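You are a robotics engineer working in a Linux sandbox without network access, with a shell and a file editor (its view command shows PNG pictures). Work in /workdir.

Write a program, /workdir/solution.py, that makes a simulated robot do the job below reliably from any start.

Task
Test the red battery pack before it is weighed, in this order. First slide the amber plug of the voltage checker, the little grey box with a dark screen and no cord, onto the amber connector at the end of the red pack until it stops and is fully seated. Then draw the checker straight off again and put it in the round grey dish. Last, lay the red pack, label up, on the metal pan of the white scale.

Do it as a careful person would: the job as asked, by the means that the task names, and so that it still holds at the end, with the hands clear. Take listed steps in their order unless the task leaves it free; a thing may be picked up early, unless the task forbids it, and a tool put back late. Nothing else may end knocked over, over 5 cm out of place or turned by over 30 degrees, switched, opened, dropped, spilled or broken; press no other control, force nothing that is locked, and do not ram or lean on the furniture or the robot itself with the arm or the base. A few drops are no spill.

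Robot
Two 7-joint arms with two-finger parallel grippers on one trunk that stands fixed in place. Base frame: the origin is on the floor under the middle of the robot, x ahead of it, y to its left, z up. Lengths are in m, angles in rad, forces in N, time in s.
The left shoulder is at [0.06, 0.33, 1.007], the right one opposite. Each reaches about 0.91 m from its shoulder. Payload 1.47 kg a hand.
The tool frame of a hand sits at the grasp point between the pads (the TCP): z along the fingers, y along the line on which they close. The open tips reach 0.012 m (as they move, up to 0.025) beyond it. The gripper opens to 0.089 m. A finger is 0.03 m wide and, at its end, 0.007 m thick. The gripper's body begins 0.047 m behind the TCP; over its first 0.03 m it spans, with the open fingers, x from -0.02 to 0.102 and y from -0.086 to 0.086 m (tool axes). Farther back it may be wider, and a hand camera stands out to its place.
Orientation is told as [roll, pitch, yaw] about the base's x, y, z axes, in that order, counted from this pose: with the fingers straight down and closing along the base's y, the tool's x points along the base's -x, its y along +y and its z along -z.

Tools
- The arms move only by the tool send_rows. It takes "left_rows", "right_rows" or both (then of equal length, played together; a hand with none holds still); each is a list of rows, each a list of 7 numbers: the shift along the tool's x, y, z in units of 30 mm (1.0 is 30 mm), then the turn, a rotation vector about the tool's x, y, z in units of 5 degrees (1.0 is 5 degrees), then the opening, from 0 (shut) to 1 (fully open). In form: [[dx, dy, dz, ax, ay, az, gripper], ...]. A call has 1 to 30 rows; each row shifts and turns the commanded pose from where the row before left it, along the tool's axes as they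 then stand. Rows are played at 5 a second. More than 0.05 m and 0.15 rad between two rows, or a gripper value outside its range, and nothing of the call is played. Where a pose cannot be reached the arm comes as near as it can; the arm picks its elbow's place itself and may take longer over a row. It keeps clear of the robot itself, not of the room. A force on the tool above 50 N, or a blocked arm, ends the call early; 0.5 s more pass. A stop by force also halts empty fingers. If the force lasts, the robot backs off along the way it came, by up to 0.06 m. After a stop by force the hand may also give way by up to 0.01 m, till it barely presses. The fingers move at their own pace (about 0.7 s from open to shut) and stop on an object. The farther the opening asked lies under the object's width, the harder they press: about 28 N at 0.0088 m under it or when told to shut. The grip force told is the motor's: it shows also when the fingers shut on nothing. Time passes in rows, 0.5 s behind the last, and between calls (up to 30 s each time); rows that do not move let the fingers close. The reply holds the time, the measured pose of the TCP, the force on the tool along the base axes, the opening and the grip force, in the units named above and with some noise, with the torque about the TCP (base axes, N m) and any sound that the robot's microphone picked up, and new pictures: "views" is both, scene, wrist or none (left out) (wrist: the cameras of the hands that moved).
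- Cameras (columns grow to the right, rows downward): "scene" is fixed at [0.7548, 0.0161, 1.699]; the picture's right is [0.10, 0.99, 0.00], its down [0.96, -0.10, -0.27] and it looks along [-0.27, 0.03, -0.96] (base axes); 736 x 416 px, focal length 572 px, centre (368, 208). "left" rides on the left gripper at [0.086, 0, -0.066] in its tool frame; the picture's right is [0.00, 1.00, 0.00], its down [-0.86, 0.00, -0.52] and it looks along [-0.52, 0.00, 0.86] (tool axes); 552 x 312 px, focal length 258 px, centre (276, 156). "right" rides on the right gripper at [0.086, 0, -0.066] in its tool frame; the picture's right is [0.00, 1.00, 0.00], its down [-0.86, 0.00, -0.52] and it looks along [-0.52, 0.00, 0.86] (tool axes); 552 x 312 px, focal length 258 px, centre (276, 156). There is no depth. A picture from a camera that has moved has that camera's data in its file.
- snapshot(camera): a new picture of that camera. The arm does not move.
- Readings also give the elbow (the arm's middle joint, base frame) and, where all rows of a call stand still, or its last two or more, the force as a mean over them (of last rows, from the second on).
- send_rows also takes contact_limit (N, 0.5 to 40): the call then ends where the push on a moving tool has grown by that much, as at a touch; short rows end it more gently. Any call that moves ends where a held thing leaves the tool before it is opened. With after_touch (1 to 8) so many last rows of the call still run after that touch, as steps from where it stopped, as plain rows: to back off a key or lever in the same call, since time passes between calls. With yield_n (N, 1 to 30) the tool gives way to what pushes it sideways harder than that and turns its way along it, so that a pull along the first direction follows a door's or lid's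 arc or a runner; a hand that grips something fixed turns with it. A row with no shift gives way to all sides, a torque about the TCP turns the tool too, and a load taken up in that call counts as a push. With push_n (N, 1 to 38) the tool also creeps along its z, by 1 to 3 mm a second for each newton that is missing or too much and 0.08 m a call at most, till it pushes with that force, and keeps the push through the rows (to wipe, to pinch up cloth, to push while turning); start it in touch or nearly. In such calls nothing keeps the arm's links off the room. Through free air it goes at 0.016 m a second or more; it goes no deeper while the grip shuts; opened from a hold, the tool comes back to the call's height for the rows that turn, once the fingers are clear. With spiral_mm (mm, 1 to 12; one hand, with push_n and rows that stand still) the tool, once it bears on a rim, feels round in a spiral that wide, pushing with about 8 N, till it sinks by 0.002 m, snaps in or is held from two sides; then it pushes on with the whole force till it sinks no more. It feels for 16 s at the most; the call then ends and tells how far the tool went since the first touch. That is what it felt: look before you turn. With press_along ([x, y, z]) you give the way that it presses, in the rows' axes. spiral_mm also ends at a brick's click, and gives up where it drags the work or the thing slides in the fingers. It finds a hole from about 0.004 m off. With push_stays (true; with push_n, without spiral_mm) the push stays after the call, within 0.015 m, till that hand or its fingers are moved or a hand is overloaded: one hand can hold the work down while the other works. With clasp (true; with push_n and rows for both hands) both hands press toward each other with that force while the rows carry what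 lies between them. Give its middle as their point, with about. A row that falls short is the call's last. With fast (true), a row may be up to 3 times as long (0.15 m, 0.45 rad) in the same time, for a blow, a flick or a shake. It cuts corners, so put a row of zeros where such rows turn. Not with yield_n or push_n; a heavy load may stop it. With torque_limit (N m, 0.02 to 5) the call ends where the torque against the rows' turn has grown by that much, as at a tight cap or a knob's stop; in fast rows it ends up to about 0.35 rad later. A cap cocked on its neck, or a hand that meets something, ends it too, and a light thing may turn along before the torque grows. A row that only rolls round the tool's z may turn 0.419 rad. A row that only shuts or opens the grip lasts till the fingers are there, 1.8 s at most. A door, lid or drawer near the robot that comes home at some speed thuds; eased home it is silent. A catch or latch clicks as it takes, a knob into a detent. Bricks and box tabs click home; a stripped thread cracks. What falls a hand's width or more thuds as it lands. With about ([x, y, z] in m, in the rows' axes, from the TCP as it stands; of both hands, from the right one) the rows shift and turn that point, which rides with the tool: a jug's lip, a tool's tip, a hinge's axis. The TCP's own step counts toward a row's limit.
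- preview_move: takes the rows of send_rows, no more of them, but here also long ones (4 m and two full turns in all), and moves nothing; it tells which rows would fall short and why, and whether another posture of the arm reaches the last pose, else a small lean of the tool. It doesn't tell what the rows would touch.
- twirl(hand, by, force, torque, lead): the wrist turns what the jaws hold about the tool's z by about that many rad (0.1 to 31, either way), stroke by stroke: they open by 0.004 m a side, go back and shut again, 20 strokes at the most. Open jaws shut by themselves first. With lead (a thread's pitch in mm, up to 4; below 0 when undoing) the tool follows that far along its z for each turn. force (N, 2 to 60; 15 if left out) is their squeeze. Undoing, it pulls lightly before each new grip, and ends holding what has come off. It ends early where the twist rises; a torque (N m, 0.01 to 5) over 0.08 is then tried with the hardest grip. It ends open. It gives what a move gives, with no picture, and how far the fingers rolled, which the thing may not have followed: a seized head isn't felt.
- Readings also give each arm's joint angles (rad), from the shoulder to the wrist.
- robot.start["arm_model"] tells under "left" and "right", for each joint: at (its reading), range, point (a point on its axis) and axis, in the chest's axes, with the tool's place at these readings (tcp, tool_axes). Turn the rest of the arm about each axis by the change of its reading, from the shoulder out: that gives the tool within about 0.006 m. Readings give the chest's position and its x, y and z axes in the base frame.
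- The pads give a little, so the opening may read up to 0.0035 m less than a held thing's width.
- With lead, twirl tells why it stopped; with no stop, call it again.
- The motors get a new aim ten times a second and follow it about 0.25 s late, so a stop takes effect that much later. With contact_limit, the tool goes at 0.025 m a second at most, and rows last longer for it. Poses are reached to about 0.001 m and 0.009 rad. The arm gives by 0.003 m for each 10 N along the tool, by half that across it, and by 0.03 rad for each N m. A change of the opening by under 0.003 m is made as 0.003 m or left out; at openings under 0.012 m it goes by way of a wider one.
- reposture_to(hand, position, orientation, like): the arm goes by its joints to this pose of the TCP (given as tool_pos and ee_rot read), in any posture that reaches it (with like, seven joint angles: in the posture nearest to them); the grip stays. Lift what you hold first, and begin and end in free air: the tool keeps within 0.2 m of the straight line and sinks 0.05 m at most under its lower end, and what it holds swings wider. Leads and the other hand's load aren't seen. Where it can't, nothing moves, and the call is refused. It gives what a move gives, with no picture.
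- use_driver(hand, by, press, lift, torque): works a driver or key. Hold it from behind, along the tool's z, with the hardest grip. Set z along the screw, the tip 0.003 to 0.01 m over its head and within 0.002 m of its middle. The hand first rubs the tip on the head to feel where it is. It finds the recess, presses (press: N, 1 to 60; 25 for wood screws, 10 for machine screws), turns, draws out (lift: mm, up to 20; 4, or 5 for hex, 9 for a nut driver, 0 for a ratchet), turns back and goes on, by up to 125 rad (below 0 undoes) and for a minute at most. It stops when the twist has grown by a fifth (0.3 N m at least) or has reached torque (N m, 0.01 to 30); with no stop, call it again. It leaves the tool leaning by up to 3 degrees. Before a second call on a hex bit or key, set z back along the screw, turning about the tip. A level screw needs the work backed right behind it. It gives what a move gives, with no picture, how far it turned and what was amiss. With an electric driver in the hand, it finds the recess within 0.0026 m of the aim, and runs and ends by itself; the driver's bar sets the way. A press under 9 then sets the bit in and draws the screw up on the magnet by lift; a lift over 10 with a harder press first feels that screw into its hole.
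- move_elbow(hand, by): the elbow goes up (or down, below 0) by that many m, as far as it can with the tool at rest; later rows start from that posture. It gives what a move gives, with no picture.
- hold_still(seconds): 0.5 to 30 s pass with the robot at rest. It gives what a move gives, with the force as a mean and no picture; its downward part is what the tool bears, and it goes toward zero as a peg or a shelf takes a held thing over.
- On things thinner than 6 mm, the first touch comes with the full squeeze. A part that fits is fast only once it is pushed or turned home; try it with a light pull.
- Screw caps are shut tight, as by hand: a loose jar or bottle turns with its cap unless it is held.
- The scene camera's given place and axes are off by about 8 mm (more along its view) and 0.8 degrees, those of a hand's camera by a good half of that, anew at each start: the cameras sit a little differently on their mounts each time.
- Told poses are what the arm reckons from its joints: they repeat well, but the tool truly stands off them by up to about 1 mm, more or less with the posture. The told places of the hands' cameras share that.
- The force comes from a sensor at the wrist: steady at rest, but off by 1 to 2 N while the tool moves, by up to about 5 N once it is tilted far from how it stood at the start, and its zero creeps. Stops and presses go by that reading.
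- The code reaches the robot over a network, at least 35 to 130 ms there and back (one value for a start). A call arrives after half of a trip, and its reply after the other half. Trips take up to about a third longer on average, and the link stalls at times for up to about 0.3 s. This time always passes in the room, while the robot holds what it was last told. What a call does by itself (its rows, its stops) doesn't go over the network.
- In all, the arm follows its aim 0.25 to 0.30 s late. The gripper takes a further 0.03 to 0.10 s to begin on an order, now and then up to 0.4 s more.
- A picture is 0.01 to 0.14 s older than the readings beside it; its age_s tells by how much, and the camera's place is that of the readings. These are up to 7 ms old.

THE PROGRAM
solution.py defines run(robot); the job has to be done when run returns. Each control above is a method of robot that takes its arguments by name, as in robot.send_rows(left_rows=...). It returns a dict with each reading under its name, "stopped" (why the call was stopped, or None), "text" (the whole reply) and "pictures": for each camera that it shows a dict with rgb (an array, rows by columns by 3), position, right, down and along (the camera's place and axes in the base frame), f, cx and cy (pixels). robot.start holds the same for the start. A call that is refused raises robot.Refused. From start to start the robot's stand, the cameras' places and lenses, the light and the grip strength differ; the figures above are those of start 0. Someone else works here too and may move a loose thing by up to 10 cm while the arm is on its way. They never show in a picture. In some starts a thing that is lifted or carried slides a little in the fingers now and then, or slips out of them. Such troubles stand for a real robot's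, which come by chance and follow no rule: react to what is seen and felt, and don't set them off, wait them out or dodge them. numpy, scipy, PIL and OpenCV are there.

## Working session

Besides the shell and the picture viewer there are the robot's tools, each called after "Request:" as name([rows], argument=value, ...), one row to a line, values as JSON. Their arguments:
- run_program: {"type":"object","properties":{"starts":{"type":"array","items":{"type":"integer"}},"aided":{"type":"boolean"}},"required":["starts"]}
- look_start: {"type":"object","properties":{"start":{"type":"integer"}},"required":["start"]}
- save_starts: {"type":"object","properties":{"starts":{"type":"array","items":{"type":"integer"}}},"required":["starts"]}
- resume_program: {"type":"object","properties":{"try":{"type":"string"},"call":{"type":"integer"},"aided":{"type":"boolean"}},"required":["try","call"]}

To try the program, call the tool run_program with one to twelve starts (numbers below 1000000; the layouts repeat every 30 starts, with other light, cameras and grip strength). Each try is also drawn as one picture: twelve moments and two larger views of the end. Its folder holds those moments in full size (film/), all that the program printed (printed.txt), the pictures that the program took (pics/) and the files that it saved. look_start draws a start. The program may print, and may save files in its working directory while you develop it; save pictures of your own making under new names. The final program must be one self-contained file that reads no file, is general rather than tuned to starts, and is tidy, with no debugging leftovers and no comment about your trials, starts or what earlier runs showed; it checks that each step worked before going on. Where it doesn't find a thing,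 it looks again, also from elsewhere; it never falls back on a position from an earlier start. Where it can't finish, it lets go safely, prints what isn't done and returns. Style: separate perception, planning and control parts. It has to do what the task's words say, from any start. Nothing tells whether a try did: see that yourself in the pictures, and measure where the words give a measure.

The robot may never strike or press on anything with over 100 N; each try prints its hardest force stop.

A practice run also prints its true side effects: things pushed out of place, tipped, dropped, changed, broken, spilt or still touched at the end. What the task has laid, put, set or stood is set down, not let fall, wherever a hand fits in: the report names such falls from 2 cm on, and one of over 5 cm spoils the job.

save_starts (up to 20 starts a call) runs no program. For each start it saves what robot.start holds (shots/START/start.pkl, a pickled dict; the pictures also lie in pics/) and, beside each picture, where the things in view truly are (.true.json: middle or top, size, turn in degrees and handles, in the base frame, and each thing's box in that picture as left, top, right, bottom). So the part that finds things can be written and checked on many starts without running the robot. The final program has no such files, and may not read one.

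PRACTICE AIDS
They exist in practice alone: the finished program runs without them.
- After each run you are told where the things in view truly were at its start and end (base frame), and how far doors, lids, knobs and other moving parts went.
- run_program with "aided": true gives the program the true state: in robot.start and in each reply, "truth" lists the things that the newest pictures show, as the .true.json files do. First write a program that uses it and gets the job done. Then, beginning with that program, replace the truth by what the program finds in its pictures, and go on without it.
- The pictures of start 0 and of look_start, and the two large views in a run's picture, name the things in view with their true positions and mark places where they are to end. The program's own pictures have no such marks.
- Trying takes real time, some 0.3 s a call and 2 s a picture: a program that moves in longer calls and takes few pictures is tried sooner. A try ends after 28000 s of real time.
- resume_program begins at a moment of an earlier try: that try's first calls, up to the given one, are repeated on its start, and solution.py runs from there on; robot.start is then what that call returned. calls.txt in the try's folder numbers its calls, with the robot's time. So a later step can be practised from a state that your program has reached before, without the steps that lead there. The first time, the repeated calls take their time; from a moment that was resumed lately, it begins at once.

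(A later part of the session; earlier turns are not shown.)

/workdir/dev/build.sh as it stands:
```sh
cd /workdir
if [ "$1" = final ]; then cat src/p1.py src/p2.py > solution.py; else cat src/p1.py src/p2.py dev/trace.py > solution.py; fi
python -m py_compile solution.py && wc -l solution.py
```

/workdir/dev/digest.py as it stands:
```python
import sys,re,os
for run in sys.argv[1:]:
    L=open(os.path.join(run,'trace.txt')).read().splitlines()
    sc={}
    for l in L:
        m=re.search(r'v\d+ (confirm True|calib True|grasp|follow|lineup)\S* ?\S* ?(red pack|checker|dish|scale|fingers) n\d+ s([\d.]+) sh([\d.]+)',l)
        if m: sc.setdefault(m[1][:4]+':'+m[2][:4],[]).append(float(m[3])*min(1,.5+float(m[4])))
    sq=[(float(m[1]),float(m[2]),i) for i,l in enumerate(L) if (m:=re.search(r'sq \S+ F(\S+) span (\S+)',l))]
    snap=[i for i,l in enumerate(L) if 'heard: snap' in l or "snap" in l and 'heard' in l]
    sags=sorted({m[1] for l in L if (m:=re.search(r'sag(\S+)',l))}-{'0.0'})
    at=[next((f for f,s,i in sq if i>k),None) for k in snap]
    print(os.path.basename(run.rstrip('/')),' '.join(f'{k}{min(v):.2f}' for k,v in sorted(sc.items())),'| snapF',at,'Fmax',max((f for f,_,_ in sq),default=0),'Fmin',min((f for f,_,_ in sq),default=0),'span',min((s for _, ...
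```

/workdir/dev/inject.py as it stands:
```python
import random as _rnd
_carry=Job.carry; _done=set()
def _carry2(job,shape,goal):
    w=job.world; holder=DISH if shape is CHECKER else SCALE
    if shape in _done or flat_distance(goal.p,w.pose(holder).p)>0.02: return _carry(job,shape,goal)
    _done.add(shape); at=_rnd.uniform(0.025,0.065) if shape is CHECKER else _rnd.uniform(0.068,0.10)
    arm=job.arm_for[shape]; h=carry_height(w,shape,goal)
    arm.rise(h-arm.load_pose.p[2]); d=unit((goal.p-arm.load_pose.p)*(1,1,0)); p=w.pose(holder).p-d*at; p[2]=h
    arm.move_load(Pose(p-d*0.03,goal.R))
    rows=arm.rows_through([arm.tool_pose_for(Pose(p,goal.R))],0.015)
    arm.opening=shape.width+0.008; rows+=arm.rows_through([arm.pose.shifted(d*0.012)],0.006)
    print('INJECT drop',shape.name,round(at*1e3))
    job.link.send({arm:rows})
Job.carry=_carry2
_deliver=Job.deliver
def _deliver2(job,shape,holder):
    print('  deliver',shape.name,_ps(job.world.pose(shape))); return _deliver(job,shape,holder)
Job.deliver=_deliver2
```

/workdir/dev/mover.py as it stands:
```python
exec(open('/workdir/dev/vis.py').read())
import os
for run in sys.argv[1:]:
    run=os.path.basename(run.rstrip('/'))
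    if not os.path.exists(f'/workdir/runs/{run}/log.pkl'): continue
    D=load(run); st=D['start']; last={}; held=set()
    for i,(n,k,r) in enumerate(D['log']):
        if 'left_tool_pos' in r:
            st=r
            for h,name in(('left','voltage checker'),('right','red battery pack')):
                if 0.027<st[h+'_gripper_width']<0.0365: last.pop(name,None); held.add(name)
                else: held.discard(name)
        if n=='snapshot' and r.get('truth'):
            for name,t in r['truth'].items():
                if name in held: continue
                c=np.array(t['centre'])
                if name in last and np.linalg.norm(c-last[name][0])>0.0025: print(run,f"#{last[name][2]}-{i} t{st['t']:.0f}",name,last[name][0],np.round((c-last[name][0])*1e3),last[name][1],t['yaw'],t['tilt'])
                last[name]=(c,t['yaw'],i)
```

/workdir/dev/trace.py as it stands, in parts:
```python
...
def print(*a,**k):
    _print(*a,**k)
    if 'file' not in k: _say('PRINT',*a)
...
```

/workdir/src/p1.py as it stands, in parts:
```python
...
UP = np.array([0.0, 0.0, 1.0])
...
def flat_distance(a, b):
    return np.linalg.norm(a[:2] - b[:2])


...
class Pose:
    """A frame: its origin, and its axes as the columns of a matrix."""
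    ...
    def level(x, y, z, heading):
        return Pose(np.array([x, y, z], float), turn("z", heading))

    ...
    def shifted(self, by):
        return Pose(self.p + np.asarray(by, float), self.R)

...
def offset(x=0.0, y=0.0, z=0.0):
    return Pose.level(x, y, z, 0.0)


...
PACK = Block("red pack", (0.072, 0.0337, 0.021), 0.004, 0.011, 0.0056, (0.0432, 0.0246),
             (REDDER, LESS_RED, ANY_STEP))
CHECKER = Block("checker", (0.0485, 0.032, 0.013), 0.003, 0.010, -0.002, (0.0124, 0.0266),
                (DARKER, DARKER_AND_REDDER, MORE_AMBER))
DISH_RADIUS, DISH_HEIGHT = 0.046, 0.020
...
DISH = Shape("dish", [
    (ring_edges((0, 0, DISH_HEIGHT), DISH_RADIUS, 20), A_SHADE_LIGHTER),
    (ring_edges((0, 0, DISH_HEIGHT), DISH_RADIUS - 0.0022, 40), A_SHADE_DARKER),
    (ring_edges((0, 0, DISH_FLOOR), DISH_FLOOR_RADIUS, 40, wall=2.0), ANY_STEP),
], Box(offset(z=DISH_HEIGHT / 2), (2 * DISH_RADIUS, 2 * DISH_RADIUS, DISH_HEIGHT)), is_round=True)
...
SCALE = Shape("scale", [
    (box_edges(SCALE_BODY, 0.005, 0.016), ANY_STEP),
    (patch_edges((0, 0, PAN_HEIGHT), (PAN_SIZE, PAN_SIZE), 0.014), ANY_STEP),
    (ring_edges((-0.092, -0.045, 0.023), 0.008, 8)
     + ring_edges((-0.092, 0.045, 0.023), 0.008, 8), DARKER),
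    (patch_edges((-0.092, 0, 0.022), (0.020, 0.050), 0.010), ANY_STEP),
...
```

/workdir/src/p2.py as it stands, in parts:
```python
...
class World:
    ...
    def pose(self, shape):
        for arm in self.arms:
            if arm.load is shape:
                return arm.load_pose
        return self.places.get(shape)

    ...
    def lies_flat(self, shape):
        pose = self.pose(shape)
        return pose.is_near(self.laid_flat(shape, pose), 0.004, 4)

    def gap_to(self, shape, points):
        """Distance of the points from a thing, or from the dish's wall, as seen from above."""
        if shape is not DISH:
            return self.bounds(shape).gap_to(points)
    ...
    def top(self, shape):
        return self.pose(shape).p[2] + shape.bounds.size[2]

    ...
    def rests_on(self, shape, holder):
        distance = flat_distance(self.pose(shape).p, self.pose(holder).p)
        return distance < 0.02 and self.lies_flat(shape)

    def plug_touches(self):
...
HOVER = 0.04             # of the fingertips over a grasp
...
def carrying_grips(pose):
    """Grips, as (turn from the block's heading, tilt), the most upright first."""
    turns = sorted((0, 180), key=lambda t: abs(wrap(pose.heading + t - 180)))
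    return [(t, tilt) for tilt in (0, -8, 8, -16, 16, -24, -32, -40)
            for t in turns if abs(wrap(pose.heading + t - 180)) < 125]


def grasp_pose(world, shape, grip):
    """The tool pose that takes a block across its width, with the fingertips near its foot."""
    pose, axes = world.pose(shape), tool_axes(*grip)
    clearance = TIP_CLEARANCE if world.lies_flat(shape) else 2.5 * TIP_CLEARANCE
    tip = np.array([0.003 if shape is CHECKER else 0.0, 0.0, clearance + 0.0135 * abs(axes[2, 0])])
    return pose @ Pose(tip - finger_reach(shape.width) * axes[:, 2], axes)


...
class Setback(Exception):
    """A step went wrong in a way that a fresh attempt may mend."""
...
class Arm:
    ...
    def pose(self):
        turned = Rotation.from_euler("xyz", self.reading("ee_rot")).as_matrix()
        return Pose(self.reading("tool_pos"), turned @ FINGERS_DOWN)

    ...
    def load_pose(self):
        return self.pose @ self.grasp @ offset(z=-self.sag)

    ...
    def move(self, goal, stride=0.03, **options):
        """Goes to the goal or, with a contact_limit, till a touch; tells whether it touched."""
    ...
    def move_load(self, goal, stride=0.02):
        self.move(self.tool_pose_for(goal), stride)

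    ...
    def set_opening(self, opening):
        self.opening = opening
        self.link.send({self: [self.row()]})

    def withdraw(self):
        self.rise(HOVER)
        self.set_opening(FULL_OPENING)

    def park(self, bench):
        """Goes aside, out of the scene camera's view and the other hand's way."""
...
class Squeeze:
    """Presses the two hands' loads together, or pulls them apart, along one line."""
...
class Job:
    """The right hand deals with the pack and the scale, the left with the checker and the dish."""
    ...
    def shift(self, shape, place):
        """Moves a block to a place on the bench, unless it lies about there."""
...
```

```bash
cd /workdir && python - <<'E'
s=open('src/p2.py').read()
s=s.replace('''        distance = flat_distance(self.pose(shape).p, self.pose(holder).p)
        return distance < 0.02 and self.lies_flat(shape)
''','''        pose = self.pose(shape)
        distance = flat_distance(pose.p, self.pose(holder).p)
        if holder is DISH:
            return distance < 0.03 and pose.p[2] < self.top(DISH) - 0.002
        return distance < 0.02 and self.lies_flat(shape)
''')
open('src/p2.py','w').write(s)
E
cat > dev/inject_near.py <<'E'
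import random as _rnd
_survey=Job.survey; _once=[]
def _survey2(job):
    _survey(job)
    if _once: return
    _once.append(1); w=job.world
    for shape,holder,sgn,edge in((CHECKER,DISH,-1,DISH_RADIUS),(PACK,SCALE,1,0.065)):
        arm=job.arm_for[shape]; gap=_rnd.uniform(0.003,0.011); h=w.pose(shape).heading+_rnd.uniform(-8,8)
        p=w.pose(holder).p+(_rnd.uniform(-0.01,0.015),sgn*(edge+0.025+shape.width/2),0)
        job.shift(shape,Pose.level(*p,h))
        # push it the rest of the way with one open finger
        g=grasp_pose(w,shape,carrying_grips(w.pose(shape))[0]); d=np.array([0,-sgn,0.])
        arm.move(g.shifted(HOVER*UP-d*0.04)); arm.set_opening(0.0); arm.move(g.shifted(0.003*UP-d*0.04),0.01)
        arm.move(g.shifted(0.003*UP+d*(0.025-gap-shape.width/2-0.0075)),0.004); arm.move(arm.pose.shifted(-d*0.005)); arm.withdraw(); arm.park(w.bench)
        print('INJECT near',shape.name,round(gap*1e3,1))
    _survey(job)
Job.survey=_survey2
E
cp dev/inject_near.py dev/inject.py; sh dev/build.sh
```

```text
1313 solution.py
```

Request:
run_program(starts=[6,7,8,9], aided=true)

```text
start 6: the program ran to its end; ended at 281 s after 258 calls; force stops 0; side effects: none; picture: runs/020_start6/film.png
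truly, at the start (base frame, m): red battery pack middle [0.711, 0.0, 0.76], turned -90.0 degrees; voltage checker middle [0.621, 0.17, 0.756], turned -90.0 degrees; grey parts dish middle [0.59, 0.27, 0.76], turned -90.0 degrees; scale pan top [0.664, -0.21, 0.78], turned -90.0 degrees; scale power button middle [0.572, -0.165, 0.772], slid to -0.0 (shut 0.0, open 0.002); tare button middle [0.572, -0.255, 0.772], slid to -0.0 (shut 0.0, open 0.002); bench scale middle [0.64, -0.21, 0.761], turned -90.0 degrees; scale pan middle [0.664, -0.21, 0.778], slid to 0.0001 (shut -0.001, open 0.004)
truly, at the end (base frame, m): red battery pack middle [0.664, -0.212, 0.791], turned -179.0 degrees; voltage checker middle [0.59, 0.27, 0.758], turned -179.0 degrees; grey parts dish middle [0.59, 0.27, 0.76], turned -90.0 degrees; scale pan top [0.664, -0.21, 0.78], turned -90.0 degrees; tare button middle [0.572, -0.255, 0.772], slid to -0.0 (shut 0.0, open 0.002); scale power button middle [0.572, -0.165, 0.772], slid to -0.0 (shut 0.0, open 0.002); bench scale middle [0.64, -0.21, 0.761], turned -90.0 degrees; scale pan middle [0.664, -0.21, 0.778], slid to 0.0003 (shut -0.001, open 0.004)
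truly, parts that move: scale power button slides from 0 (shut) to 2 (open) mm: -0 at the start, -0 to -0 on the way, -0 at the end; tare button slides from 0 (shut) to 2 (open) mm: -0 at the start, -0 to -0 on the way, -0 at the end; scale pan slides from -1 (shut) to 4 (open) mm: 0.1 at the start, 0.1 to 0.5 on the way, 0.3 at the end; motor bell turns from 0 (shut) to 360 (open) degrees: 0 at the start, 0 to 0 on the way, 0 at the end; motor bell turns from 0 (shut) to 360 (open) degrees: 0 at the start, 0 to 0 on the way, 0 at the end; motor bell turns from 0 (shut) to 360 (open) degrees: 0 at the start, 0 to 0 on the way, 0 at the end; pliers handle turns from 0 (shut) to 35 (open) degrees: -0 at the start, -0 to -0 on the way, -0 at the end
INJECT near checker 8.8
Setback: the red pack slipped out of the fingers
Done: the pack is tested and on the pan, and the checker is in the dish.

start 7: the program ran to its end; ended at 326 s after 267 calls; force stops 0; side effects: none; picture: runs/020_start7/film.png
truly, at the start (base frame, m): red battery pack middle [0.711, -0.1, 0.76], turned -90.0 degrees; voltage checker middle [0.621, 0.07, 0.756], turned -90.0 degrees; grey parts dish middle [0.59, 0.17, 0.76], turned -90.0 degrees; scale pan top [0.664, -0.31, 0.78], turned -90.0 degrees; scale power button middle [0.572, -0.265, 0.772], slid to -0.0 (shut 0.0, open 0.002); tare button middle [0.572, -0.355, 0.772], slid to -0.0 (shut 0.0, open 0.002); bench scale middle [0.64, -0.31, 0.761], turned -90.0 degrees; scale pan middle [0.664, -0.31, 0.778], slid to 0.0001 (shut -0.001, open 0.004)
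truly, at the end (base frame, m): red battery pack middle [0.664, -0.309, 0.791], turned 180.0 degrees; voltage checker middle [0.59, 0.168, 0.758], turned 179.0 degrees; grey parts dish middle [0.591, 0.17, 0.76], turned -90.0 degrees; scale pan top [0.664, -0.311, 0.78], turned -90.0 degrees; tare button middle [0.572, -0.355, 0.772], slid to -0.0 (shut 0.0, open 0.002); scale power button middle [0.572, -0.265, 0.772], slid to -0.0 (shut 0.0, open 0.002); bench scale middle [0.64, -0.311, 0.761], turned -90.0 degrees; scale pan middle [0.664, -0.311, 0.778], slid to 0.0003 (shut -0.001, open 0.004)
truly, parts that move: scale power button slides from 0 (shut) to 2 (open) mm: -0 at the start, -0 to -0 on the way, -0 at the end; tare button slides from 0 (shut) to 2 (open) mm: -0 at the start, -0 to -0 on the way, -0 at the end; scale pan slides from -1 (shut) to 4 (open) mm: 0.1 at the start, 0.1 to 0.4 on the way, 0.3 at the end; pliers handle turns from 0 (shut) to 35 (open) degrees: -0 at the start, -0 to -0 on the way, -0 at the end
INJECT near checker 3.0
INJECT near red pack 6.0
Done: the pack is tested and on the pan, and the checker is in the dish.

start 8: the program ran to its end; ended at 301 s after 275 calls; force stops 0; side effects: none; picture: runs/020_start8/film.png
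truly, at the start (base frame, m): red battery pack middle [0.711, -0.05, 0.76], turned -90.0 degrees; voltage checker middle [0.621, 0.12, 0.756], turned -90.0 degrees; grey parts dish middle [0.59, 0.22, 0.76], turned -90.0 degrees; scale pan top [0.664, -0.26, 0.78], turned -90.0 degrees; scale power button middle [0.572, -0.215, 0.772], slid to -0.0 (shut 0.0, open 0.002); tare button middle [0.572, -0.305, 0.772], slid to -0.0 (shut 0.0, open 0.002); bench scale middle [0.64, -0.26, 0.761], turned -90.0 degrees; scale pan middle [0.664, -0.26, 0.778], slid to 0.0001 (shut -0.001, open 0.004)
truly, at the end (base frame, m): red battery pack middle [0.665, -0.262, 0.791], turned 180.0 degrees; voltage checker middle [0.591, 0.218, 0.758], turned 179.0 degrees; grey parts dish middle [0.591, 0.22, 0.76], turned -90.0 degrees; scale pan top [0.664, -0.263, 0.78], turned -91.0 degrees; tare button middle [0.571, -0.306, 0.772], slid to -0.0 (shut 0.0, open 0.002); scale power button middle [0.572, -0.216, 0.772], slid to -0.0 (shut 0.0, open 0.002); bench scale middle [0.64, -0.262, 0.761], turned -91.0 degrees; scale pan middle [0.664, -0.263, 0.778], slid to 0.0003 (shut -0.001, open 0.004)
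truly, parts that move: scale power button slides from 0 (shut) to 2 (open) mm: -0 at the start, -0 to -0 on the way, -0 at the end; tare button slides from 0 (shut) to 2 (open) mm: -0 at the start, -0 to -0 on the way, -0 at the end; scale pan slides from -1 (shut) to 4 (open) mm: 0.1 at the start, 0.1 to 0.4 on the way, 0.3 at the end; pliers handle turns from 0 (shut) to 35 (open) degrees: -0 at the start, -0 to -0 on the way, -0 at the end
INJECT near checker 6.1
INJECT near red pack 3.2
Done: the pack is tested and on the pan, and the checker is in the dish.

start 9: the program ran to its end; ended at 279 s after 248 calls; force stops 0; side effects: none; picture: runs/020_start9/film.png
truly, at the start (base frame, m): red battery pack middle [0.711, -0.1, 0.76], turned -90.0 degrees; voltage checker middle [0.621, 0.07, 0.756], turned -90.0 degrees; grey parts dish middle [0.59, 0.17, 0.76], turned -90.0 degrees; scale pan top [0.664, -0.31, 0.78], turned -90.0 degrees; scale power button middle [0.572, -0.265, 0.772], slid to -0.0 (shut 0.0, open 0.002); tare button middle [0.572, -0.355, 0.772], slid to -0.0 (shut 0.0, open 0.002); bench scale middle [0.64, -0.31, 0.761], turned -90.0 degrees; scale pan middle [0.664, -0.31, 0.778], slid to 0.0001 (shut -0.001, open 0.004)
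truly, at the end (base frame, m): red battery pack middle [0.665, -0.312, 0.791], turned -180.0 degrees; voltage checker middle [0.591, 0.169, 0.758], turned 180.0 degrees; grey parts dish middle [0.591, 0.17, 0.76], turned -90.0 degrees; scale pan top [0.664, -0.31, 0.78], turned -90.0 degrees; tare button middle [0.572, -0.355, 0.772], slid to -0.0 (shut 0.0, open 0.002); scale power button middle [0.572, -0.265, 0.772], slid to -0.0 (shut 0.0, open 0.002); bench scale middle [0.64, -0.31, 0.761], turned -90.0 degrees; scale pan middle [0.664, -0.31, 0.778], slid to 0.0003 (shut -0.001, open 0.004)
truly, parts that move: scale power button slides from 0 (shut) to 2 (open) mm: -0 at the start, -0 to -0 on the way, -0 at the end; tare button slides from 0 (shut) to 2 (open) mm: -0 at the start, -0 to -0 on the way, -0 at the end; scale pan slides from -1 (shut) to 4 (open) mm: 0.1 at the start, 0.1 to 0.4 on the way, 0.3 at the end; motor bell turns from 0 (shut) to 360 (open) degrees: 0 at the start, 0 to 0 on the way, 0 at the end; motor bell turns from 0 (shut) to 360 (open) degrees: 0 at the start, 0 to 0 on the way, 0 at the end; motor bell turns from 0 (shut) to 360 (open) degrees: 0 at the start, 0 to 0 on the way, 0 at the end; pliers handle turns from 0 (shut) to 35 (open) degrees: -0 at the start, -0 to -0 on the way, -0 at the end
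INJECT near checker 4.0
Setback: the red pack slipped out of the fingers
Done: the pack is tested and on the pan, and the checker is in the dish.
```

```bash
cd /workdir && for r in 6 7 8 9; do echo == $r; grep -B3 -A7 "drag_clear" runs/020_start$r/trace.txt | cut -c1-190; done; python dev/mover.py runs/020*; python dev/digest.py runs/020*
```

```text
== 6
 110.3 # 86 shift checker (609.1 61.3 749.3 h-90.0 p0.0 r0.0)
 110.3 # 87 try_pick checker (180, 0)
 113.0     v23 confirm True checker n1 s0.81 sh1.00 (596.8 195.9 749.3 h-4.9 p0.0 r-0.0) d (-0.6 0.9 0.0 h-0.1 p0.0 r-0.0) err [-1.2 -0.5 -0.7] tilt90 yaw-95.0
 113.0 # 89 drag_clear checker (599.8 195.6 776.4 h-4.9 p0.0 r180.0)
 118.5   # 91 send_rows stopped: stopped in row 17 (left hand): the force on the tool changed by as much as was asked; the commanded pose now lies on the row's line, as far along as t heard:
 123.7 # 95 try_pick checker (180, 0)
 124.7     v24 confirm True checker n1 s0.83 sh1.00 (598.5 174.4 749.3 h-5.0 p0.0 r-0.0) d (1.4 3.7 0.0 h-0.1 p0.0 r-0.0) err [-1.5 -0.  -0.7] tilt90 yaw-95.0
 129.8     v25 confirm True checker n1 s0.69 sh1.00 (598.4 174.9 749.3 h-6.1 p0.0 r0.0) d (-0.1 0.5 0.0 h-1.1 p0.0 r0.0) err [-1.6  0.4 -0.7] tilt90 yaw-95.0
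 131.4     v26 grasp checker n1 s0.81 sh0.70 (598.4 174.8 749.6 h-4.7 p0.2 r-0.1) d (0.0 0.2 0.4 h0.2 p0.2 r0.0) err [-1.6 -0.6 -0.4] tilt90 yaw-94.0
 131.4 # 103 carry checker (609.1 61.3 749.3 h-90.0 p0.0 r0.0)
 133.5     v27 follow sag0.0 checker n10 s0.87 sh0.70 (598.2 174.8 760.2 h-4.4 p0.6 r-0.1) d (-0.0 -0.0 4.0 h0.0 p0.4 r-0.0) err [-1.8 -0.6 -0.8] tilt90 yaw-94.0
== 7
 132.4 # 94 shift checker (611.2 41.3 750.4 h-90.0 p0.0 r0.0)
 132.4 # 95 try_pick checker (180, 0)
 135.6     v23 confirm True checker n1 s0.82 sh1.00 (594.7 105.3 750.4 h6.4 p-0.0 r0.0) d (-0.2 -0.2 -0.0 h-0.1 p-0.0 r0.0) err [1.7 0.9 0.4] tilt90 yaw-83.0
 135.6 # 97 drag_clear checker (597.7 105.6 777.6 h6.4 p-0.0 r-180.0)
 141.3   # 99 send_rows stopped: stopped in row 17 (left hand): the force on the tool changed by as much as was asked; the commanded pose now lies on the row's line, as far along as t heard:
 146.6 # 103 try_pick checker (180, 0)
 147.8     v24 confirm True checker n1 s0.81 sh1.00 (595.2 82.1 750.4 h6.4 p-0.0 r0.0) d (0.7 1.8 -0.0 h0.0 p-0.0 r0.0) err [ 1.2 -0.3  0.4] tilt90 yaw-83.0
 153.5     v25 confirm True checker n1 s0.74 sh1.00 (594.4 82.1 750.4 h6.7 p-0.0 r0.0) d (-0.8 0.0 -0.0 h0.3 p-0.0 r0.0) err [ 0.4 -0.4  0.4] tilt90 yaw-83.0
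 154.8     v26 grasp checker n1 s0.87 sh0.70 (594.5 82.1 750.4 h6.5 p-0.6 r0.2) d (0.0 -0.1 -0.1 h-0.1 p-0.6 r0.0) err [ 0.4 -0.3  0.4] tilt90 yaw-83.0
 154.8 # 111 carry checker (611.2 41.3 750.4 h-90.0 p0.0 r0.0)
 157.5     v27 follow sag0.0 checker n10 s0.87 sh0.70 (594.2 81.9 780.5 h6.5 p-0.9 r0.2) d (0.1 0.1 3.9 h-0.1 p-0.3 r0.0) err [ 0.2  0.5 -0.4] tilt90 yaw-83.0
--
 174.5 # 124 shift red pack (611.2 -70.0 750.4 h90.0 p0.0 r0.0)
 174.5 # 125 try_pick red pack (0, 0)
 177.3     v30 confirm True red pack n2 s0.86 sh1.00 (669.2 -229.1 748.7 h179.3 p-0.7 r-0.5) d (0.7 0.8 -1.7 h-0.4 p-0.7 r-0.5) err [-1.3 -0.  -1.3] tilt90 yaw-90.0
 177.3 # 127 drag_clear red pack (670.7 -229.3 777.5 h-1.0 p-0.0 r-180.0)
 182.4   # 129 send_rows stopped: stopped in row 14 (right hand): the force on the tool changed by as much as was asked; the commanded pose now lies on the row's line, as far along as  heard
 187.7 # 133 try_pick red pack (0, 0)
 188.9     v31 confirm True red pack n1 s0.82 sh1.00 (670.5 -205.0 750.4 h179.2 p0.0 r-0.0) d (0.2 0.8 -0.0 h0.2 p0.0 r-0.0) err [0.  0.1 0.4] tilt90 yaw-90.0
 194.6     v32 confirm True red pack n1 s0.68 sh1.00 (671.1 -205.6 750.4 h179.4 p0.0 r-0.0) d (-0.6 0.5 -0.0 h0.2 p0.0 r-0.0) err [ 0.6 -0.5  0.4] tilt90 yaw-90.0
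 195.8     v33 grasp red pack n1 s0.61 sh0.75 (670.9 -204.4 750.2 h179.0 p0.3 r-0.5) d (0.3 0.4 -0.2 h-0.1 p0.3 r0.0) err [ 0.4 -0.3  0.2] tilt90 yaw-91.0
 195.8 # 141 carry red pack (611.2 -70.0 750.4 h90.0 p0.0 r0.0)
 198.5     v34 follow sag0.0 red pack n10 s0.69 sh0.74 (670.1 -204.3 791.1 h179.2 p0.5 r0.0) d (0.2 -0.0 -0.2 h0.2 p0.0 r0.0) err [ 0.6 -1.2  0. ] tilt90 yaw-91.0
== 8
 122.3 # 97 shift checker (609.1 61.3 750.4 h-90.0 p0.0 r0.0)
 122.3 # 98 try_pick checker (180, 0)
 125.2     v24 confirm True checker n1 s0.81 sh1.00 (581.2 151.1 750.4 h-2.8 p0.0 r-0.0) d (0.4 0.2 -0.0 h0.2 p0.0 r-0.0) err [ 0.2 -0.2  0.4] tilt90 yaw-93.0
 125.2 # 100 drag_clear checker (584.2 150.9 777.6 h-2.8 p0.0 r180.0)
 130.6   # 102 send_rows stopped: stopped in row 17 (left hand): the force on the tool changed by as much as was asked; the commanded pose now lies on the row's line, as far along as t heard
 135.6 # 106 try_pick checker (180, 0)
 136.6     v25 confirm True checker n1 s0.86 sh1.00 (582.4 130.2 750.4 h-2.9 p0.0 r0.0) d (1.0 4.2 0.0 h-0.1 p0.0 r0.0) err [ 0.4 -0.   0.4] tilt90 yaw-93.0
 141.6     v26 confirm True checker n1 s0.72 sh1.00 (583.0 129.9 750.4 h-2.6 p-0.0 r-0.0) d (0.7 -0.4 -0.0 h0.3 p-0.0 r-0.0) err [ 1.  -0.4  0.4] tilt90 yaw-93.0
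 142.7     v27 grasp checker n1 s0.84 sh0.73 (583.0 130.0 750.4 h-3.1 p-0.2 r0.1) d (-0.0 0.1 -0.0 h0.2 p-0.2 r-0.0) err [ 0.  -0.2  0.4] tilt90 yaw-93.0
 142.7 # 114 carry checker (609.1 61.3 750.4 h-90.0 p0.0 r0.0)
 144.7     v28 follow sag0.0 checker n10 s0.87 sh0.73 (582.7 130.2 762.1 h-3.0 p-0.4 r0.1) d (0.0 -0.0 2.0 h0.1 p-0.2 r-0.0) err [ 0.7 -0.   1.1] tilt90 yaw-93.0
--
 160.9 # 129 shift red pack (609.1 -50.0 750.4 h90.0 p0.0 r0.0)
 160.9 # 130 try_pick red pack (0, 0)
 163.8     v32 confirm True red pack n2 s0.88 sh1.00 (677.3 -181.2 749.1 h179.0 p0.4 r-0.2) d (1.7 -0.0 -1.4 h-0.0 p0.4 r-0.2) err [-0.2 -0.1 -1. ] tilt90 yaw-91.0
 163.8 # 132 drag_clear red pack (678.4 -181.3 777.5 h-0.9 p-0.0 r-180.0)
 168.5   # 134 send_rows stopped: stopped in row 14 (right hand): the force on the tool changed by as much as was asked; the commanded pose now lies on the row's line, as far along as  heard
 173.5 # 138 try_pick red pack (0, 0)
 174.6     v33 confirm True red pack n1 s0.78 sh1.00 (680.1 -157.0 750.4 h179.1 p0.0 r-0.0) d (-1.7 0.6 -0.0 h-0.0 p0.0 r-0.0) err [1.6 0.1 0.4] tilt90 yaw-91.0
 179.6     v34 confirm True red pack n1 s0.61 sh1.00 (679.7 -157.1 750.4 h179.4 p0.0 r-0.0) d (0.4 0.1 -0.0 h0.3 p0.0 r-0.0) err [ 1.2 -0.1  0.4] tilt90 yaw-91.0
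 181.2     v35 grasp red pack n1 s0.61 sh0.76 (679.5 -157.2 750.3 h179.5 p0.7 r-0.3) d (0.2 0.2 -0.2 h-0.0 p0.7 r-0.0) err [ 1.  -0.1  0.2] tilt90 yaw-91.0
 181.2 # 146 carry red pack (609.1 -50.0 750.4 h90.0 p0.0 r0.0)
 183.7     v36 follow sag0.0 red pack n10 s0.66 sh0.74 (679.3 -157.2 791.1 h179.5 p0.8 r0.2) d (0.1 -0.1 -0.2 h0.1 p-0.0 r0.0) err [ 0.8 -0.2  0. ] tilt90 yaw-91.0
== 9
 108.8 # 83 shift checker (610.9 41.3 749.9 h-90.0 p0.0 r0.0)
 108.8 # 84 try_pick checker (180, 0)
 111.9     v22 confirm True checker n1 s0.81 sh1.00 (597.5 103.5 749.9 h7.0 p0.0 r0.0) d (-0.7 -0.0 -0.0 h0.1 p0.0 r0.0) err [ 0.5 -0.9 -0.1] tilt90 yaw-83.0
 111.9 # 86 drag_clear checker (600.5 103.9 777.0 h7.0 p0.0 r-180.0)
 117.2   # 88 send_rows stopped: stopped in row 16 (left hand): the force on the tool changed by as much as was asked; the commanded pose now lies on the row's line, as far along as t heard:
 122.3 # 92 try_pick checker (180, 0)
 123.5     v23 confirm True checker n1 s0.80 sh1.00 (598.4 80.8 749.9 h6.9 p0.0 r0.0) d (1.2 2.2 0.0 h-0.1 p0.0 r0.0) err [ 0.3 -0.6 -0.1] tilt90 yaw-83.0
 128.8     v24 confirm True checker n1 s0.71 sh1.00 (598.3 81.1 749.9 h7.0 p-0.0 r0.0) d (-0.1 0.3 0.0 h0.1 p-0.0 r0.0) err [ 0.2 -0.3 -0.1] tilt90 yaw-83.0
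 129.9     v25 grasp checker n1 s0.86 sh0.70 (598.2 80.6 750.9 h7.1 p-0.9 r-0.2) d (-0.1 -0.2 1.0 h0.2 p-0.9 r-0.0) err [ 1.2 -0.8  0.9] tilt90 yaw-83.0
 129.9 # 100 carry checker (610.9 41.3 749.9 h-90.0 p0.0 r0.0)
 132.0     v26 follow sag0.0 checker n10 s0.90 sh0.70 (597.9 79.7 762.0 h7.1 p-0.8 r-0.2) d (-0.1 0.1 -0.2 h-0.0 p0.1 r-0.0) err [ 0.9 -0.7  0.1] tilt90 yaw-83.0
020_start6 #88-96 t125 voltage checker [0.603 0.196 0.756] [  2. -22.   0.] -95.0 -95.0 90
020_start7 #96-104 t148 voltage checker [0.598 0.105 0.756] [  1. -22.   0.] -83.0 -83.0 90
020_start7 #126-134 t189 red battery pack [ 0.665 -0.229  0.76 ] [ 0. 24.  0.] -90.0 -90.0 90
020_start8 #99-107 t137 voltage checker [0.586 0.151 0.756] [  1. -21.   0.] -93.0 -93.0 90
020_start8 #131-139 t175 red battery pack [ 0.672 -0.181  0.76 ] [ 1. 24.  0.] -91.0 -91.0 90
020_start9 #85-93 t124 voltage checker [0.602 0.105 0.756] [  1. -23.   0.] -83.0 -83.0 90
020_start6 cali:fing0.91 conf:chec0.69 conf:dish0.63 conf:red 0.73 conf:scal0.78 foll:chec0.57 foll:red 0.70 gras:chec0.70 gras:red 0.64 line:red 0.69 | snapF [16.1] Fmax 21.2 Fmin -8.4 span 86.5 ['0.247'] sags ['2.9'] false 0
020_start7 cali:fing0.90 conf:chec0.70 conf:dish0.59 conf:red 0.68 conf:scal0.76 foll:chec0.58 foll:red 0.67 gras:chec0.66 gras:red 0.61 line:red 0.72 | snapF [16.4] Fmax 21.0 Fmin -6.0 span 88.1 ['0.253'] sags [] false 0
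020_start8 cali:fing0.97 conf:chec0.72 conf:dish0.64 conf:red 0.61 conf:scal0.64 foll:chec0.55 foll:red 0.57 gras:chec0.74 gras:red 0.60 line:red 0.74 | snapF [15.3] Fmax 20.6 Fmin -3.8 span 87.7 ['0.195'] sags [] false 0
020_start9 cali:fing0.95 conf:chec0.71 conf:dish0.60 conf:red 0.77 conf:scal0.79 foll:chec0.60 foll:red 0.76 gras:chec0.69 gras:red 0.70 line:red 0.62 | snapF [17.1] Fmax 22.0 Fmin -4.8 span 87.1 ['0.239'] sags [] false 0
```

```bash
cd /workdir && cat > dev/inject_plug.py <<'E'
import random as _rnd
_n={'line':0,'press':0,'pull':0,'carry':0}
_line=Job.line_up
def _line2(job):
    _line(job); _n['line']+=1
    if _n['line']==1:
        d=np.array([0,_rnd.choice((-1,1))*_rnd.uniform(0.002,0.006),_rnd.uniform(-0.001,0.003)]); print('INJECT miss',d)
        job.left.move_load(job.left.load_pose@offset(*d),0.003)
Job.line_up=_line2
_press=Squeeze.press
def _press2(s):
    _press(s); _n['press']+=1; print('  pressed',s.snapped,round(s.force,1),round(s.span*1e3,1))
    if _n['press']==2: raise Setback('INJECT after press')
Squeeze.press=_press2
_pull=Squeeze.pull
def _pull2(s):
    if s.snapped and not _n['pull']:
        _n['pull']=1; raise Setback('INJECT before pull')
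    r=_pull(s); print('  pulled',r); return r
Squeeze.pull=_pull2
_check=Job.check_load
def _check2(job,arm):
    _check(job,arm); w=job.world
    if arm.load is PACK and not _n['carry'] and flat_distance(arm.load_pose.p,w.pose(SCALE).p)<0.09:
        _n['carry']=1; raise Setback('INJECT in carry')
Job.check_load=_check2
E
cp dev/inject_plug.py dev/inject.py; sh dev/build.sh
```

```text
1313 solution.py
```

Request:
run_program(starts=[10,11,12,13], aided=true)

```text
start 10: the program ran to its end; ended at 746 s after 642 calls; force stops 0; side effects: none; picture: runs/021_start10/film.png
truly, at the start (base frame, m): red battery pack middle [0.711, -0.05, 0.76], turned -90.0 degrees; voltage checker middle [0.621, 0.12, 0.756], turned -90.0 degrees; grey parts dish middle [0.59, 0.22, 0.76], turned -90.0 degrees; scale pan top [0.664, -0.26, 0.78], turned -90.0 degrees; scale power button middle [0.572, -0.215, 0.772], slid to -0.0 (shut 0.0, open 0.002); tare button middle [0.572, -0.305, 0.772], slid to -0.0 (shut 0.0, open 0.002); bench scale middle [0.64, -0.26, 0.761], turned -90.0 degrees; scale pan middle [0.664, -0.26, 0.778], slid to 0.0001 (shut -0.001, open 0.004)
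truly, at the end (base frame, m): red battery pack middle [0.665, -0.26, 0.791], turned -180.0 degrees; voltage checker middle [0.59, 0.223, 0.758], turned -179.0 degrees; grey parts dish middle [0.59, 0.223, 0.76], turned -90.0 degrees; scale pan top [0.664, -0.26, 0.78], turned -90.0 degrees; tare button middle [0.572, -0.305, 0.772], slid to -0.0 (shut 0.0, open 0.002); scale power button middle [0.572, -0.215, 0.772], slid to -0.0 (shut 0.0, open 0.002); bench scale middle [0.64, -0.26, 0.761], turned -90.0 degrees; scale pan middle [0.664, -0.26, 0.778], slid to 0.0003 (shut -0.001, open 0.004); roll stick middle [0.645, 0.752, 0.816], turned to -0.0 degrees (shut -25.0, open 25.0)
truly, parts that move: scale power button slides from 0 (shut) to 2 (open) mm: -0 at the start, -0 to -0 on the way, -0 at the end; tare button slides from 0 (shut) to 2 (open) mm: -0 at the start, -0 to -0 on the way, -0 at the end; scale pan slides from -1 (shut) to 4 (open) mm: 0.1 at the start, 0.1 to 0.3 on the way, 0.3 at the end; roll stick turns from -25 (shut) to 25 (open) degrees: -0 at the start, -0 to -0 on the way, -0 at the end; motor bell turns from 0 (shut) to 360 (open) degrees: 0 at the start, 0 to 0 on the way, 0 at the end; motor bell turns from 0 (shut) to 360 (open) degrees: 0 at the start, 0 to 0 on the way, 0 at the end; motor bell turns from 0 (shut) to 360 (open) degrees: 0 at the start, 0 to 0 on the way, 0 at the end; pliers handle turns from 0 (shut) to 35 (open) degrees: -0 at the start, -0 to -0 on the way, -0 at the end
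Setback: the checker does not lie where it was put
INJECT miss [ 0.     -0.0033 -0.0006]
  pressed False 33.2 77.8
  pulled True
Setback: the plug did not seat
  pressed True 21.7 87.9
Setback: INJECT after press
  pulled True
Setback: the plug may have sat on the connector only in part
Setback: the checker does not lie where it was put
  pressed True 22.2 89.4
Setback: INJECT before pull
  pulled True
Setback: INJECT in carry
Done: the pack is tested and on the pan, and the checker is in the dish.

start 11: the program ran to its end; ended at 604 s after 530 calls; force stops 0; side effects: none; picture: runs/021_start11/film.png
truly, at the start (base frame, m): red battery pack middle [0.711, -0.1, 0.76], turned -90.0 degrees; voltage checker middle [0.621, 0.07, 0.756], turned -90.0 degrees; grey parts dish middle [0.59, 0.17, 0.76], turned -90.0 degrees; scale pan top [0.664, -0.31, 0.78], turned -90.0 degrees; scale power button middle [0.572, -0.265, 0.772], slid to -0.0 (shut 0.0, open 0.002); tare button middle [0.572, -0.355, 0.772], slid to -0.0 (shut 0.0, open 0.002); bench scale middle [0.64, -0.31, 0.761], turned -90.0 degrees; scale pan middle [0.664, -0.31, 0.778], slid to 0.0001 (shut -0.001, open 0.004)
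truly, at the end (base frame, m): red battery pack middle [0.664, -0.309, 0.791], turned 178.0 degrees; voltage checker middle [0.591, 0.173, 0.758], turned 178.0 degrees; grey parts dish middle [0.591, 0.173, 0.76], turned -90.0 degrees; scale pan top [0.664, -0.31, 0.78], turned -90.0 degrees; tare button middle [0.572, -0.355, 0.772], slid to -0.0 (shut 0.0, open 0.002); scale power button middle [0.572, -0.265, 0.772], slid to -0.0 (shut 0.0, open 0.002); bench scale middle [0.64, -0.31, 0.761], turned -90.0 degrees; scale pan middle [0.664, -0.31, 0.778], slid to 0.0003 (shut -0.001, open 0.004)
truly, parts that move: scale power button slides from 0 (shut) to 2 (open) mm: -0 at the start, -0 to -0 on the way, -0 at the end; tare button slides from 0 (shut) to 2 (open) mm: -0 at the start, -0 to -0 on the way, -0 at the end; scale pan slides from -1 (shut) to 4 (open) mm: 0.1 at the start, 0.1 to 0.4 on the way, 0.3 at the end; pliers handle turns from 0 (shut) to 35 (open) degrees: -0 at the start, -0 to -0 on the way, -0 at the end
INJECT miss [0.     0.0021 0.0009]
  pressed False 32.2 83.7
  pulled True
Setback: the plug did not seat
  pressed True 22.4 85.8
Setback: INJECT after press
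  pulled True
Setback: the plug may have sat on the connector only in part
  pressed True 21.0 88.1
Setback: INJECT before pull
  pulled True
Setback: INJECT in carry
Done: the pack is tested and on the pan, and the checker is in the dish.

start 12: the program ran to its end; ended at 307 s after 279 calls; force stops 0; side effects: none; picture: runs/021_start12/film.png
truly, at the start (base frame, m): red battery pack middle [0.711, -0.05, 0.76], turned -90.0 degrees; voltage checker middle [0.621, 0.12, 0.756], turned -90.0 degrees; grey parts dish middle [0.59, 0.22, 0.76], turned -90.0 degrees; scale pan top [0.664, -0.26, 0.78], turned -90.0 degrees; scale power button middle [0.572, -0.215, 0.772], slid to -0.0 (shut 0.0, open 0.002); tare button middle [0.572, -0.305, 0.772], slid to -0.0 (shut 0.0, open 0.002); bench scale middle [0.64, -0.26, 0.761], turned -90.0 degrees; scale pan middle [0.664, -0.26, 0.778], slid to 0.0001 (shut -0.001, open 0.004)
truly, at the end (base frame, m): red battery pack middle [0.666, -0.26, 0.791], turned -180.0 degrees; voltage checker middle [0.591, 0.223, 0.758], turned -179.0 degrees; grey parts dish middle [0.591, 0.223, 0.76], turned -90.0 degrees; scale pan top [0.664, -0.26, 0.78], turned -90.0 degrees; tare button middle [0.572, -0.305, 0.772], slid to -0.0 (shut 0.0, open 0.002); scale power button middle [0.572, -0.215, 0.772], slid to -0.0 (shut 0.0, open 0.002); bench scale middle [0.64, -0.26, 0.761], turned -90.0 degrees; scale pan middle [0.664, -0.26, 0.778], slid to 0.0003 (shut -0.001, open 0.004)
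truly, parts that move: scale power button slides from 0 (shut) to 2 (open) mm: -0 at the start, -0 to -0 on the way, -0 at the end; tare button slides from 0 (shut) to 2 (open) mm: -0 at the start, -0 to -0 on the way, -0 at the end; scale pan slides from -1 (shut) to 4 (open) mm: 0.1 at the start, 0.1 to 0.4 on the way, 0.3 at the end; motor bell turns from 0 (shut) to 360 (open) degrees: 0 at the start, 0 to 0 on the way, 0 at the end; motor bell turns from 0 (shut) to 360 (open) degrees: 0 at the start, 0 to 0 on the way, 0 at the end; motor bell turns from 0 (shut) to 360 (open) degrees: 0 at the start, 0 to 0 on the way, 0 at the end; pliers handle turns from 0 (shut) to 35 (open) degrees: -0 at the start, -0 to -0 on the way, -0 at the end
INJECT miss [ 0.     -0.0031  0.001 ]
  pressed True 21.2 88.0
Setback: INJECT before pull
  pulled True
Setback: INJECT in carry
Done: the pack is tested and on the pan, and the checker is in the dish.

start 13: the program ran to its end; ended at 736 s after 619 calls; force stops 0; side effects: none; picture: runs/021_start13/film.png
truly, at the start (base frame, m): red battery pack middle [0.711, -0.1, 0.76], turned -90.0 degrees; voltage checker middle [0.621, 0.07, 0.756], turned -90.0 degrees; grey parts dish middle [0.59, 0.17, 0.76], turned -90.0 degrees; scale pan top [0.664, -0.31, 0.78], turned -90.0 degrees; scale power button middle [0.572, -0.265, 0.772], slid to -0.0 (shut 0.0, open 0.002); tare button middle [0.572, -0.355, 0.772], slid to -0.0 (shut 0.0, open 0.002); bench scale middle [0.64, -0.31, 0.761], turned -90.0 degrees; scale pan middle [0.664, -0.31, 0.778], slid to 0.0001 (shut -0.001, open 0.004)
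truly, at the end (base frame, m): red battery pack middle [0.664, -0.31, 0.791], turned 178.0 degrees; voltage checker middle [0.591, 0.171, 0.758], turned 178.0 degrees; grey parts dish middle [0.59, 0.171, 0.76], turned -90.0 degrees; scale pan top [0.664, -0.31, 0.78], turned -90.0 degrees; tare button middle [0.572, -0.355, 0.772], slid to -0.0 (shut 0.0, open 0.002); scale power button middle [0.572, -0.265, 0.772], slid to -0.0 (shut 0.0, open 0.002); bench scale middle [0.64, -0.31, 0.761], turned -90.0 degrees; scale pan middle [0.664, -0.31, 0.778], slid to 0.0003 (shut -0.001, open 0.004); roll stick middle [0.645, 0.702, 0.816], turned to -0.0 degrees (shut -25.0, open 25.0)
truly, parts that move: scale power button slides from 0 (shut) to 2 (open) mm: -0 at the start, -0 to -0 on the way, -0 at the end; tare button slides from 0 (shut) to 2 (open) mm: -0 at the start, -0 to -0 on the way, -0 at the end; scale pan slides from -1 (shut) to 4 (open) mm: 0.1 at the start, 0.1 to 0.3 on the way, 0.3 at the end; roll stick turns from -25 (shut) to 25 (open) degrees: -0 at the start, -0 to -0 on the way, -0 at the end; motor bell turns from 0 (shut) to 360 (open) degrees: 0 at the start, 0 to 0 on the way, 0 at the end; motor bell turns from 0 (shut) to 360 (open) degrees: 0 at the start, 0 to 0 on the way, 0 at the end; motor bell turns from 0 (shut) to 360 (open) degrees: 0 at the start, 0 to 0 on the way, 0 at the end; pliers handle turns from 0 (shut) to 35 (open) degrees: -0 at the start, -0 to -0 on the way, -0 at the end
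INJECT miss [ 0.     -0.0022  0.0027]
  pressed False 33.5 76.6
  pulled True
Setback: the plug did not seat
  pressed True 22.8 87.8
Setback: INJECT after press
  pulled True
Setback: the plug may have sat on the connector only in part
  pulled True
Setback: the plug may have sat on the connector only in part
  pressed True 20.5 88.7
Setback: INJECT before pull
  pulled True
Setback: INJECT in carry
Done: the pack is tested and on the pan, and the checker is in the dish.
```

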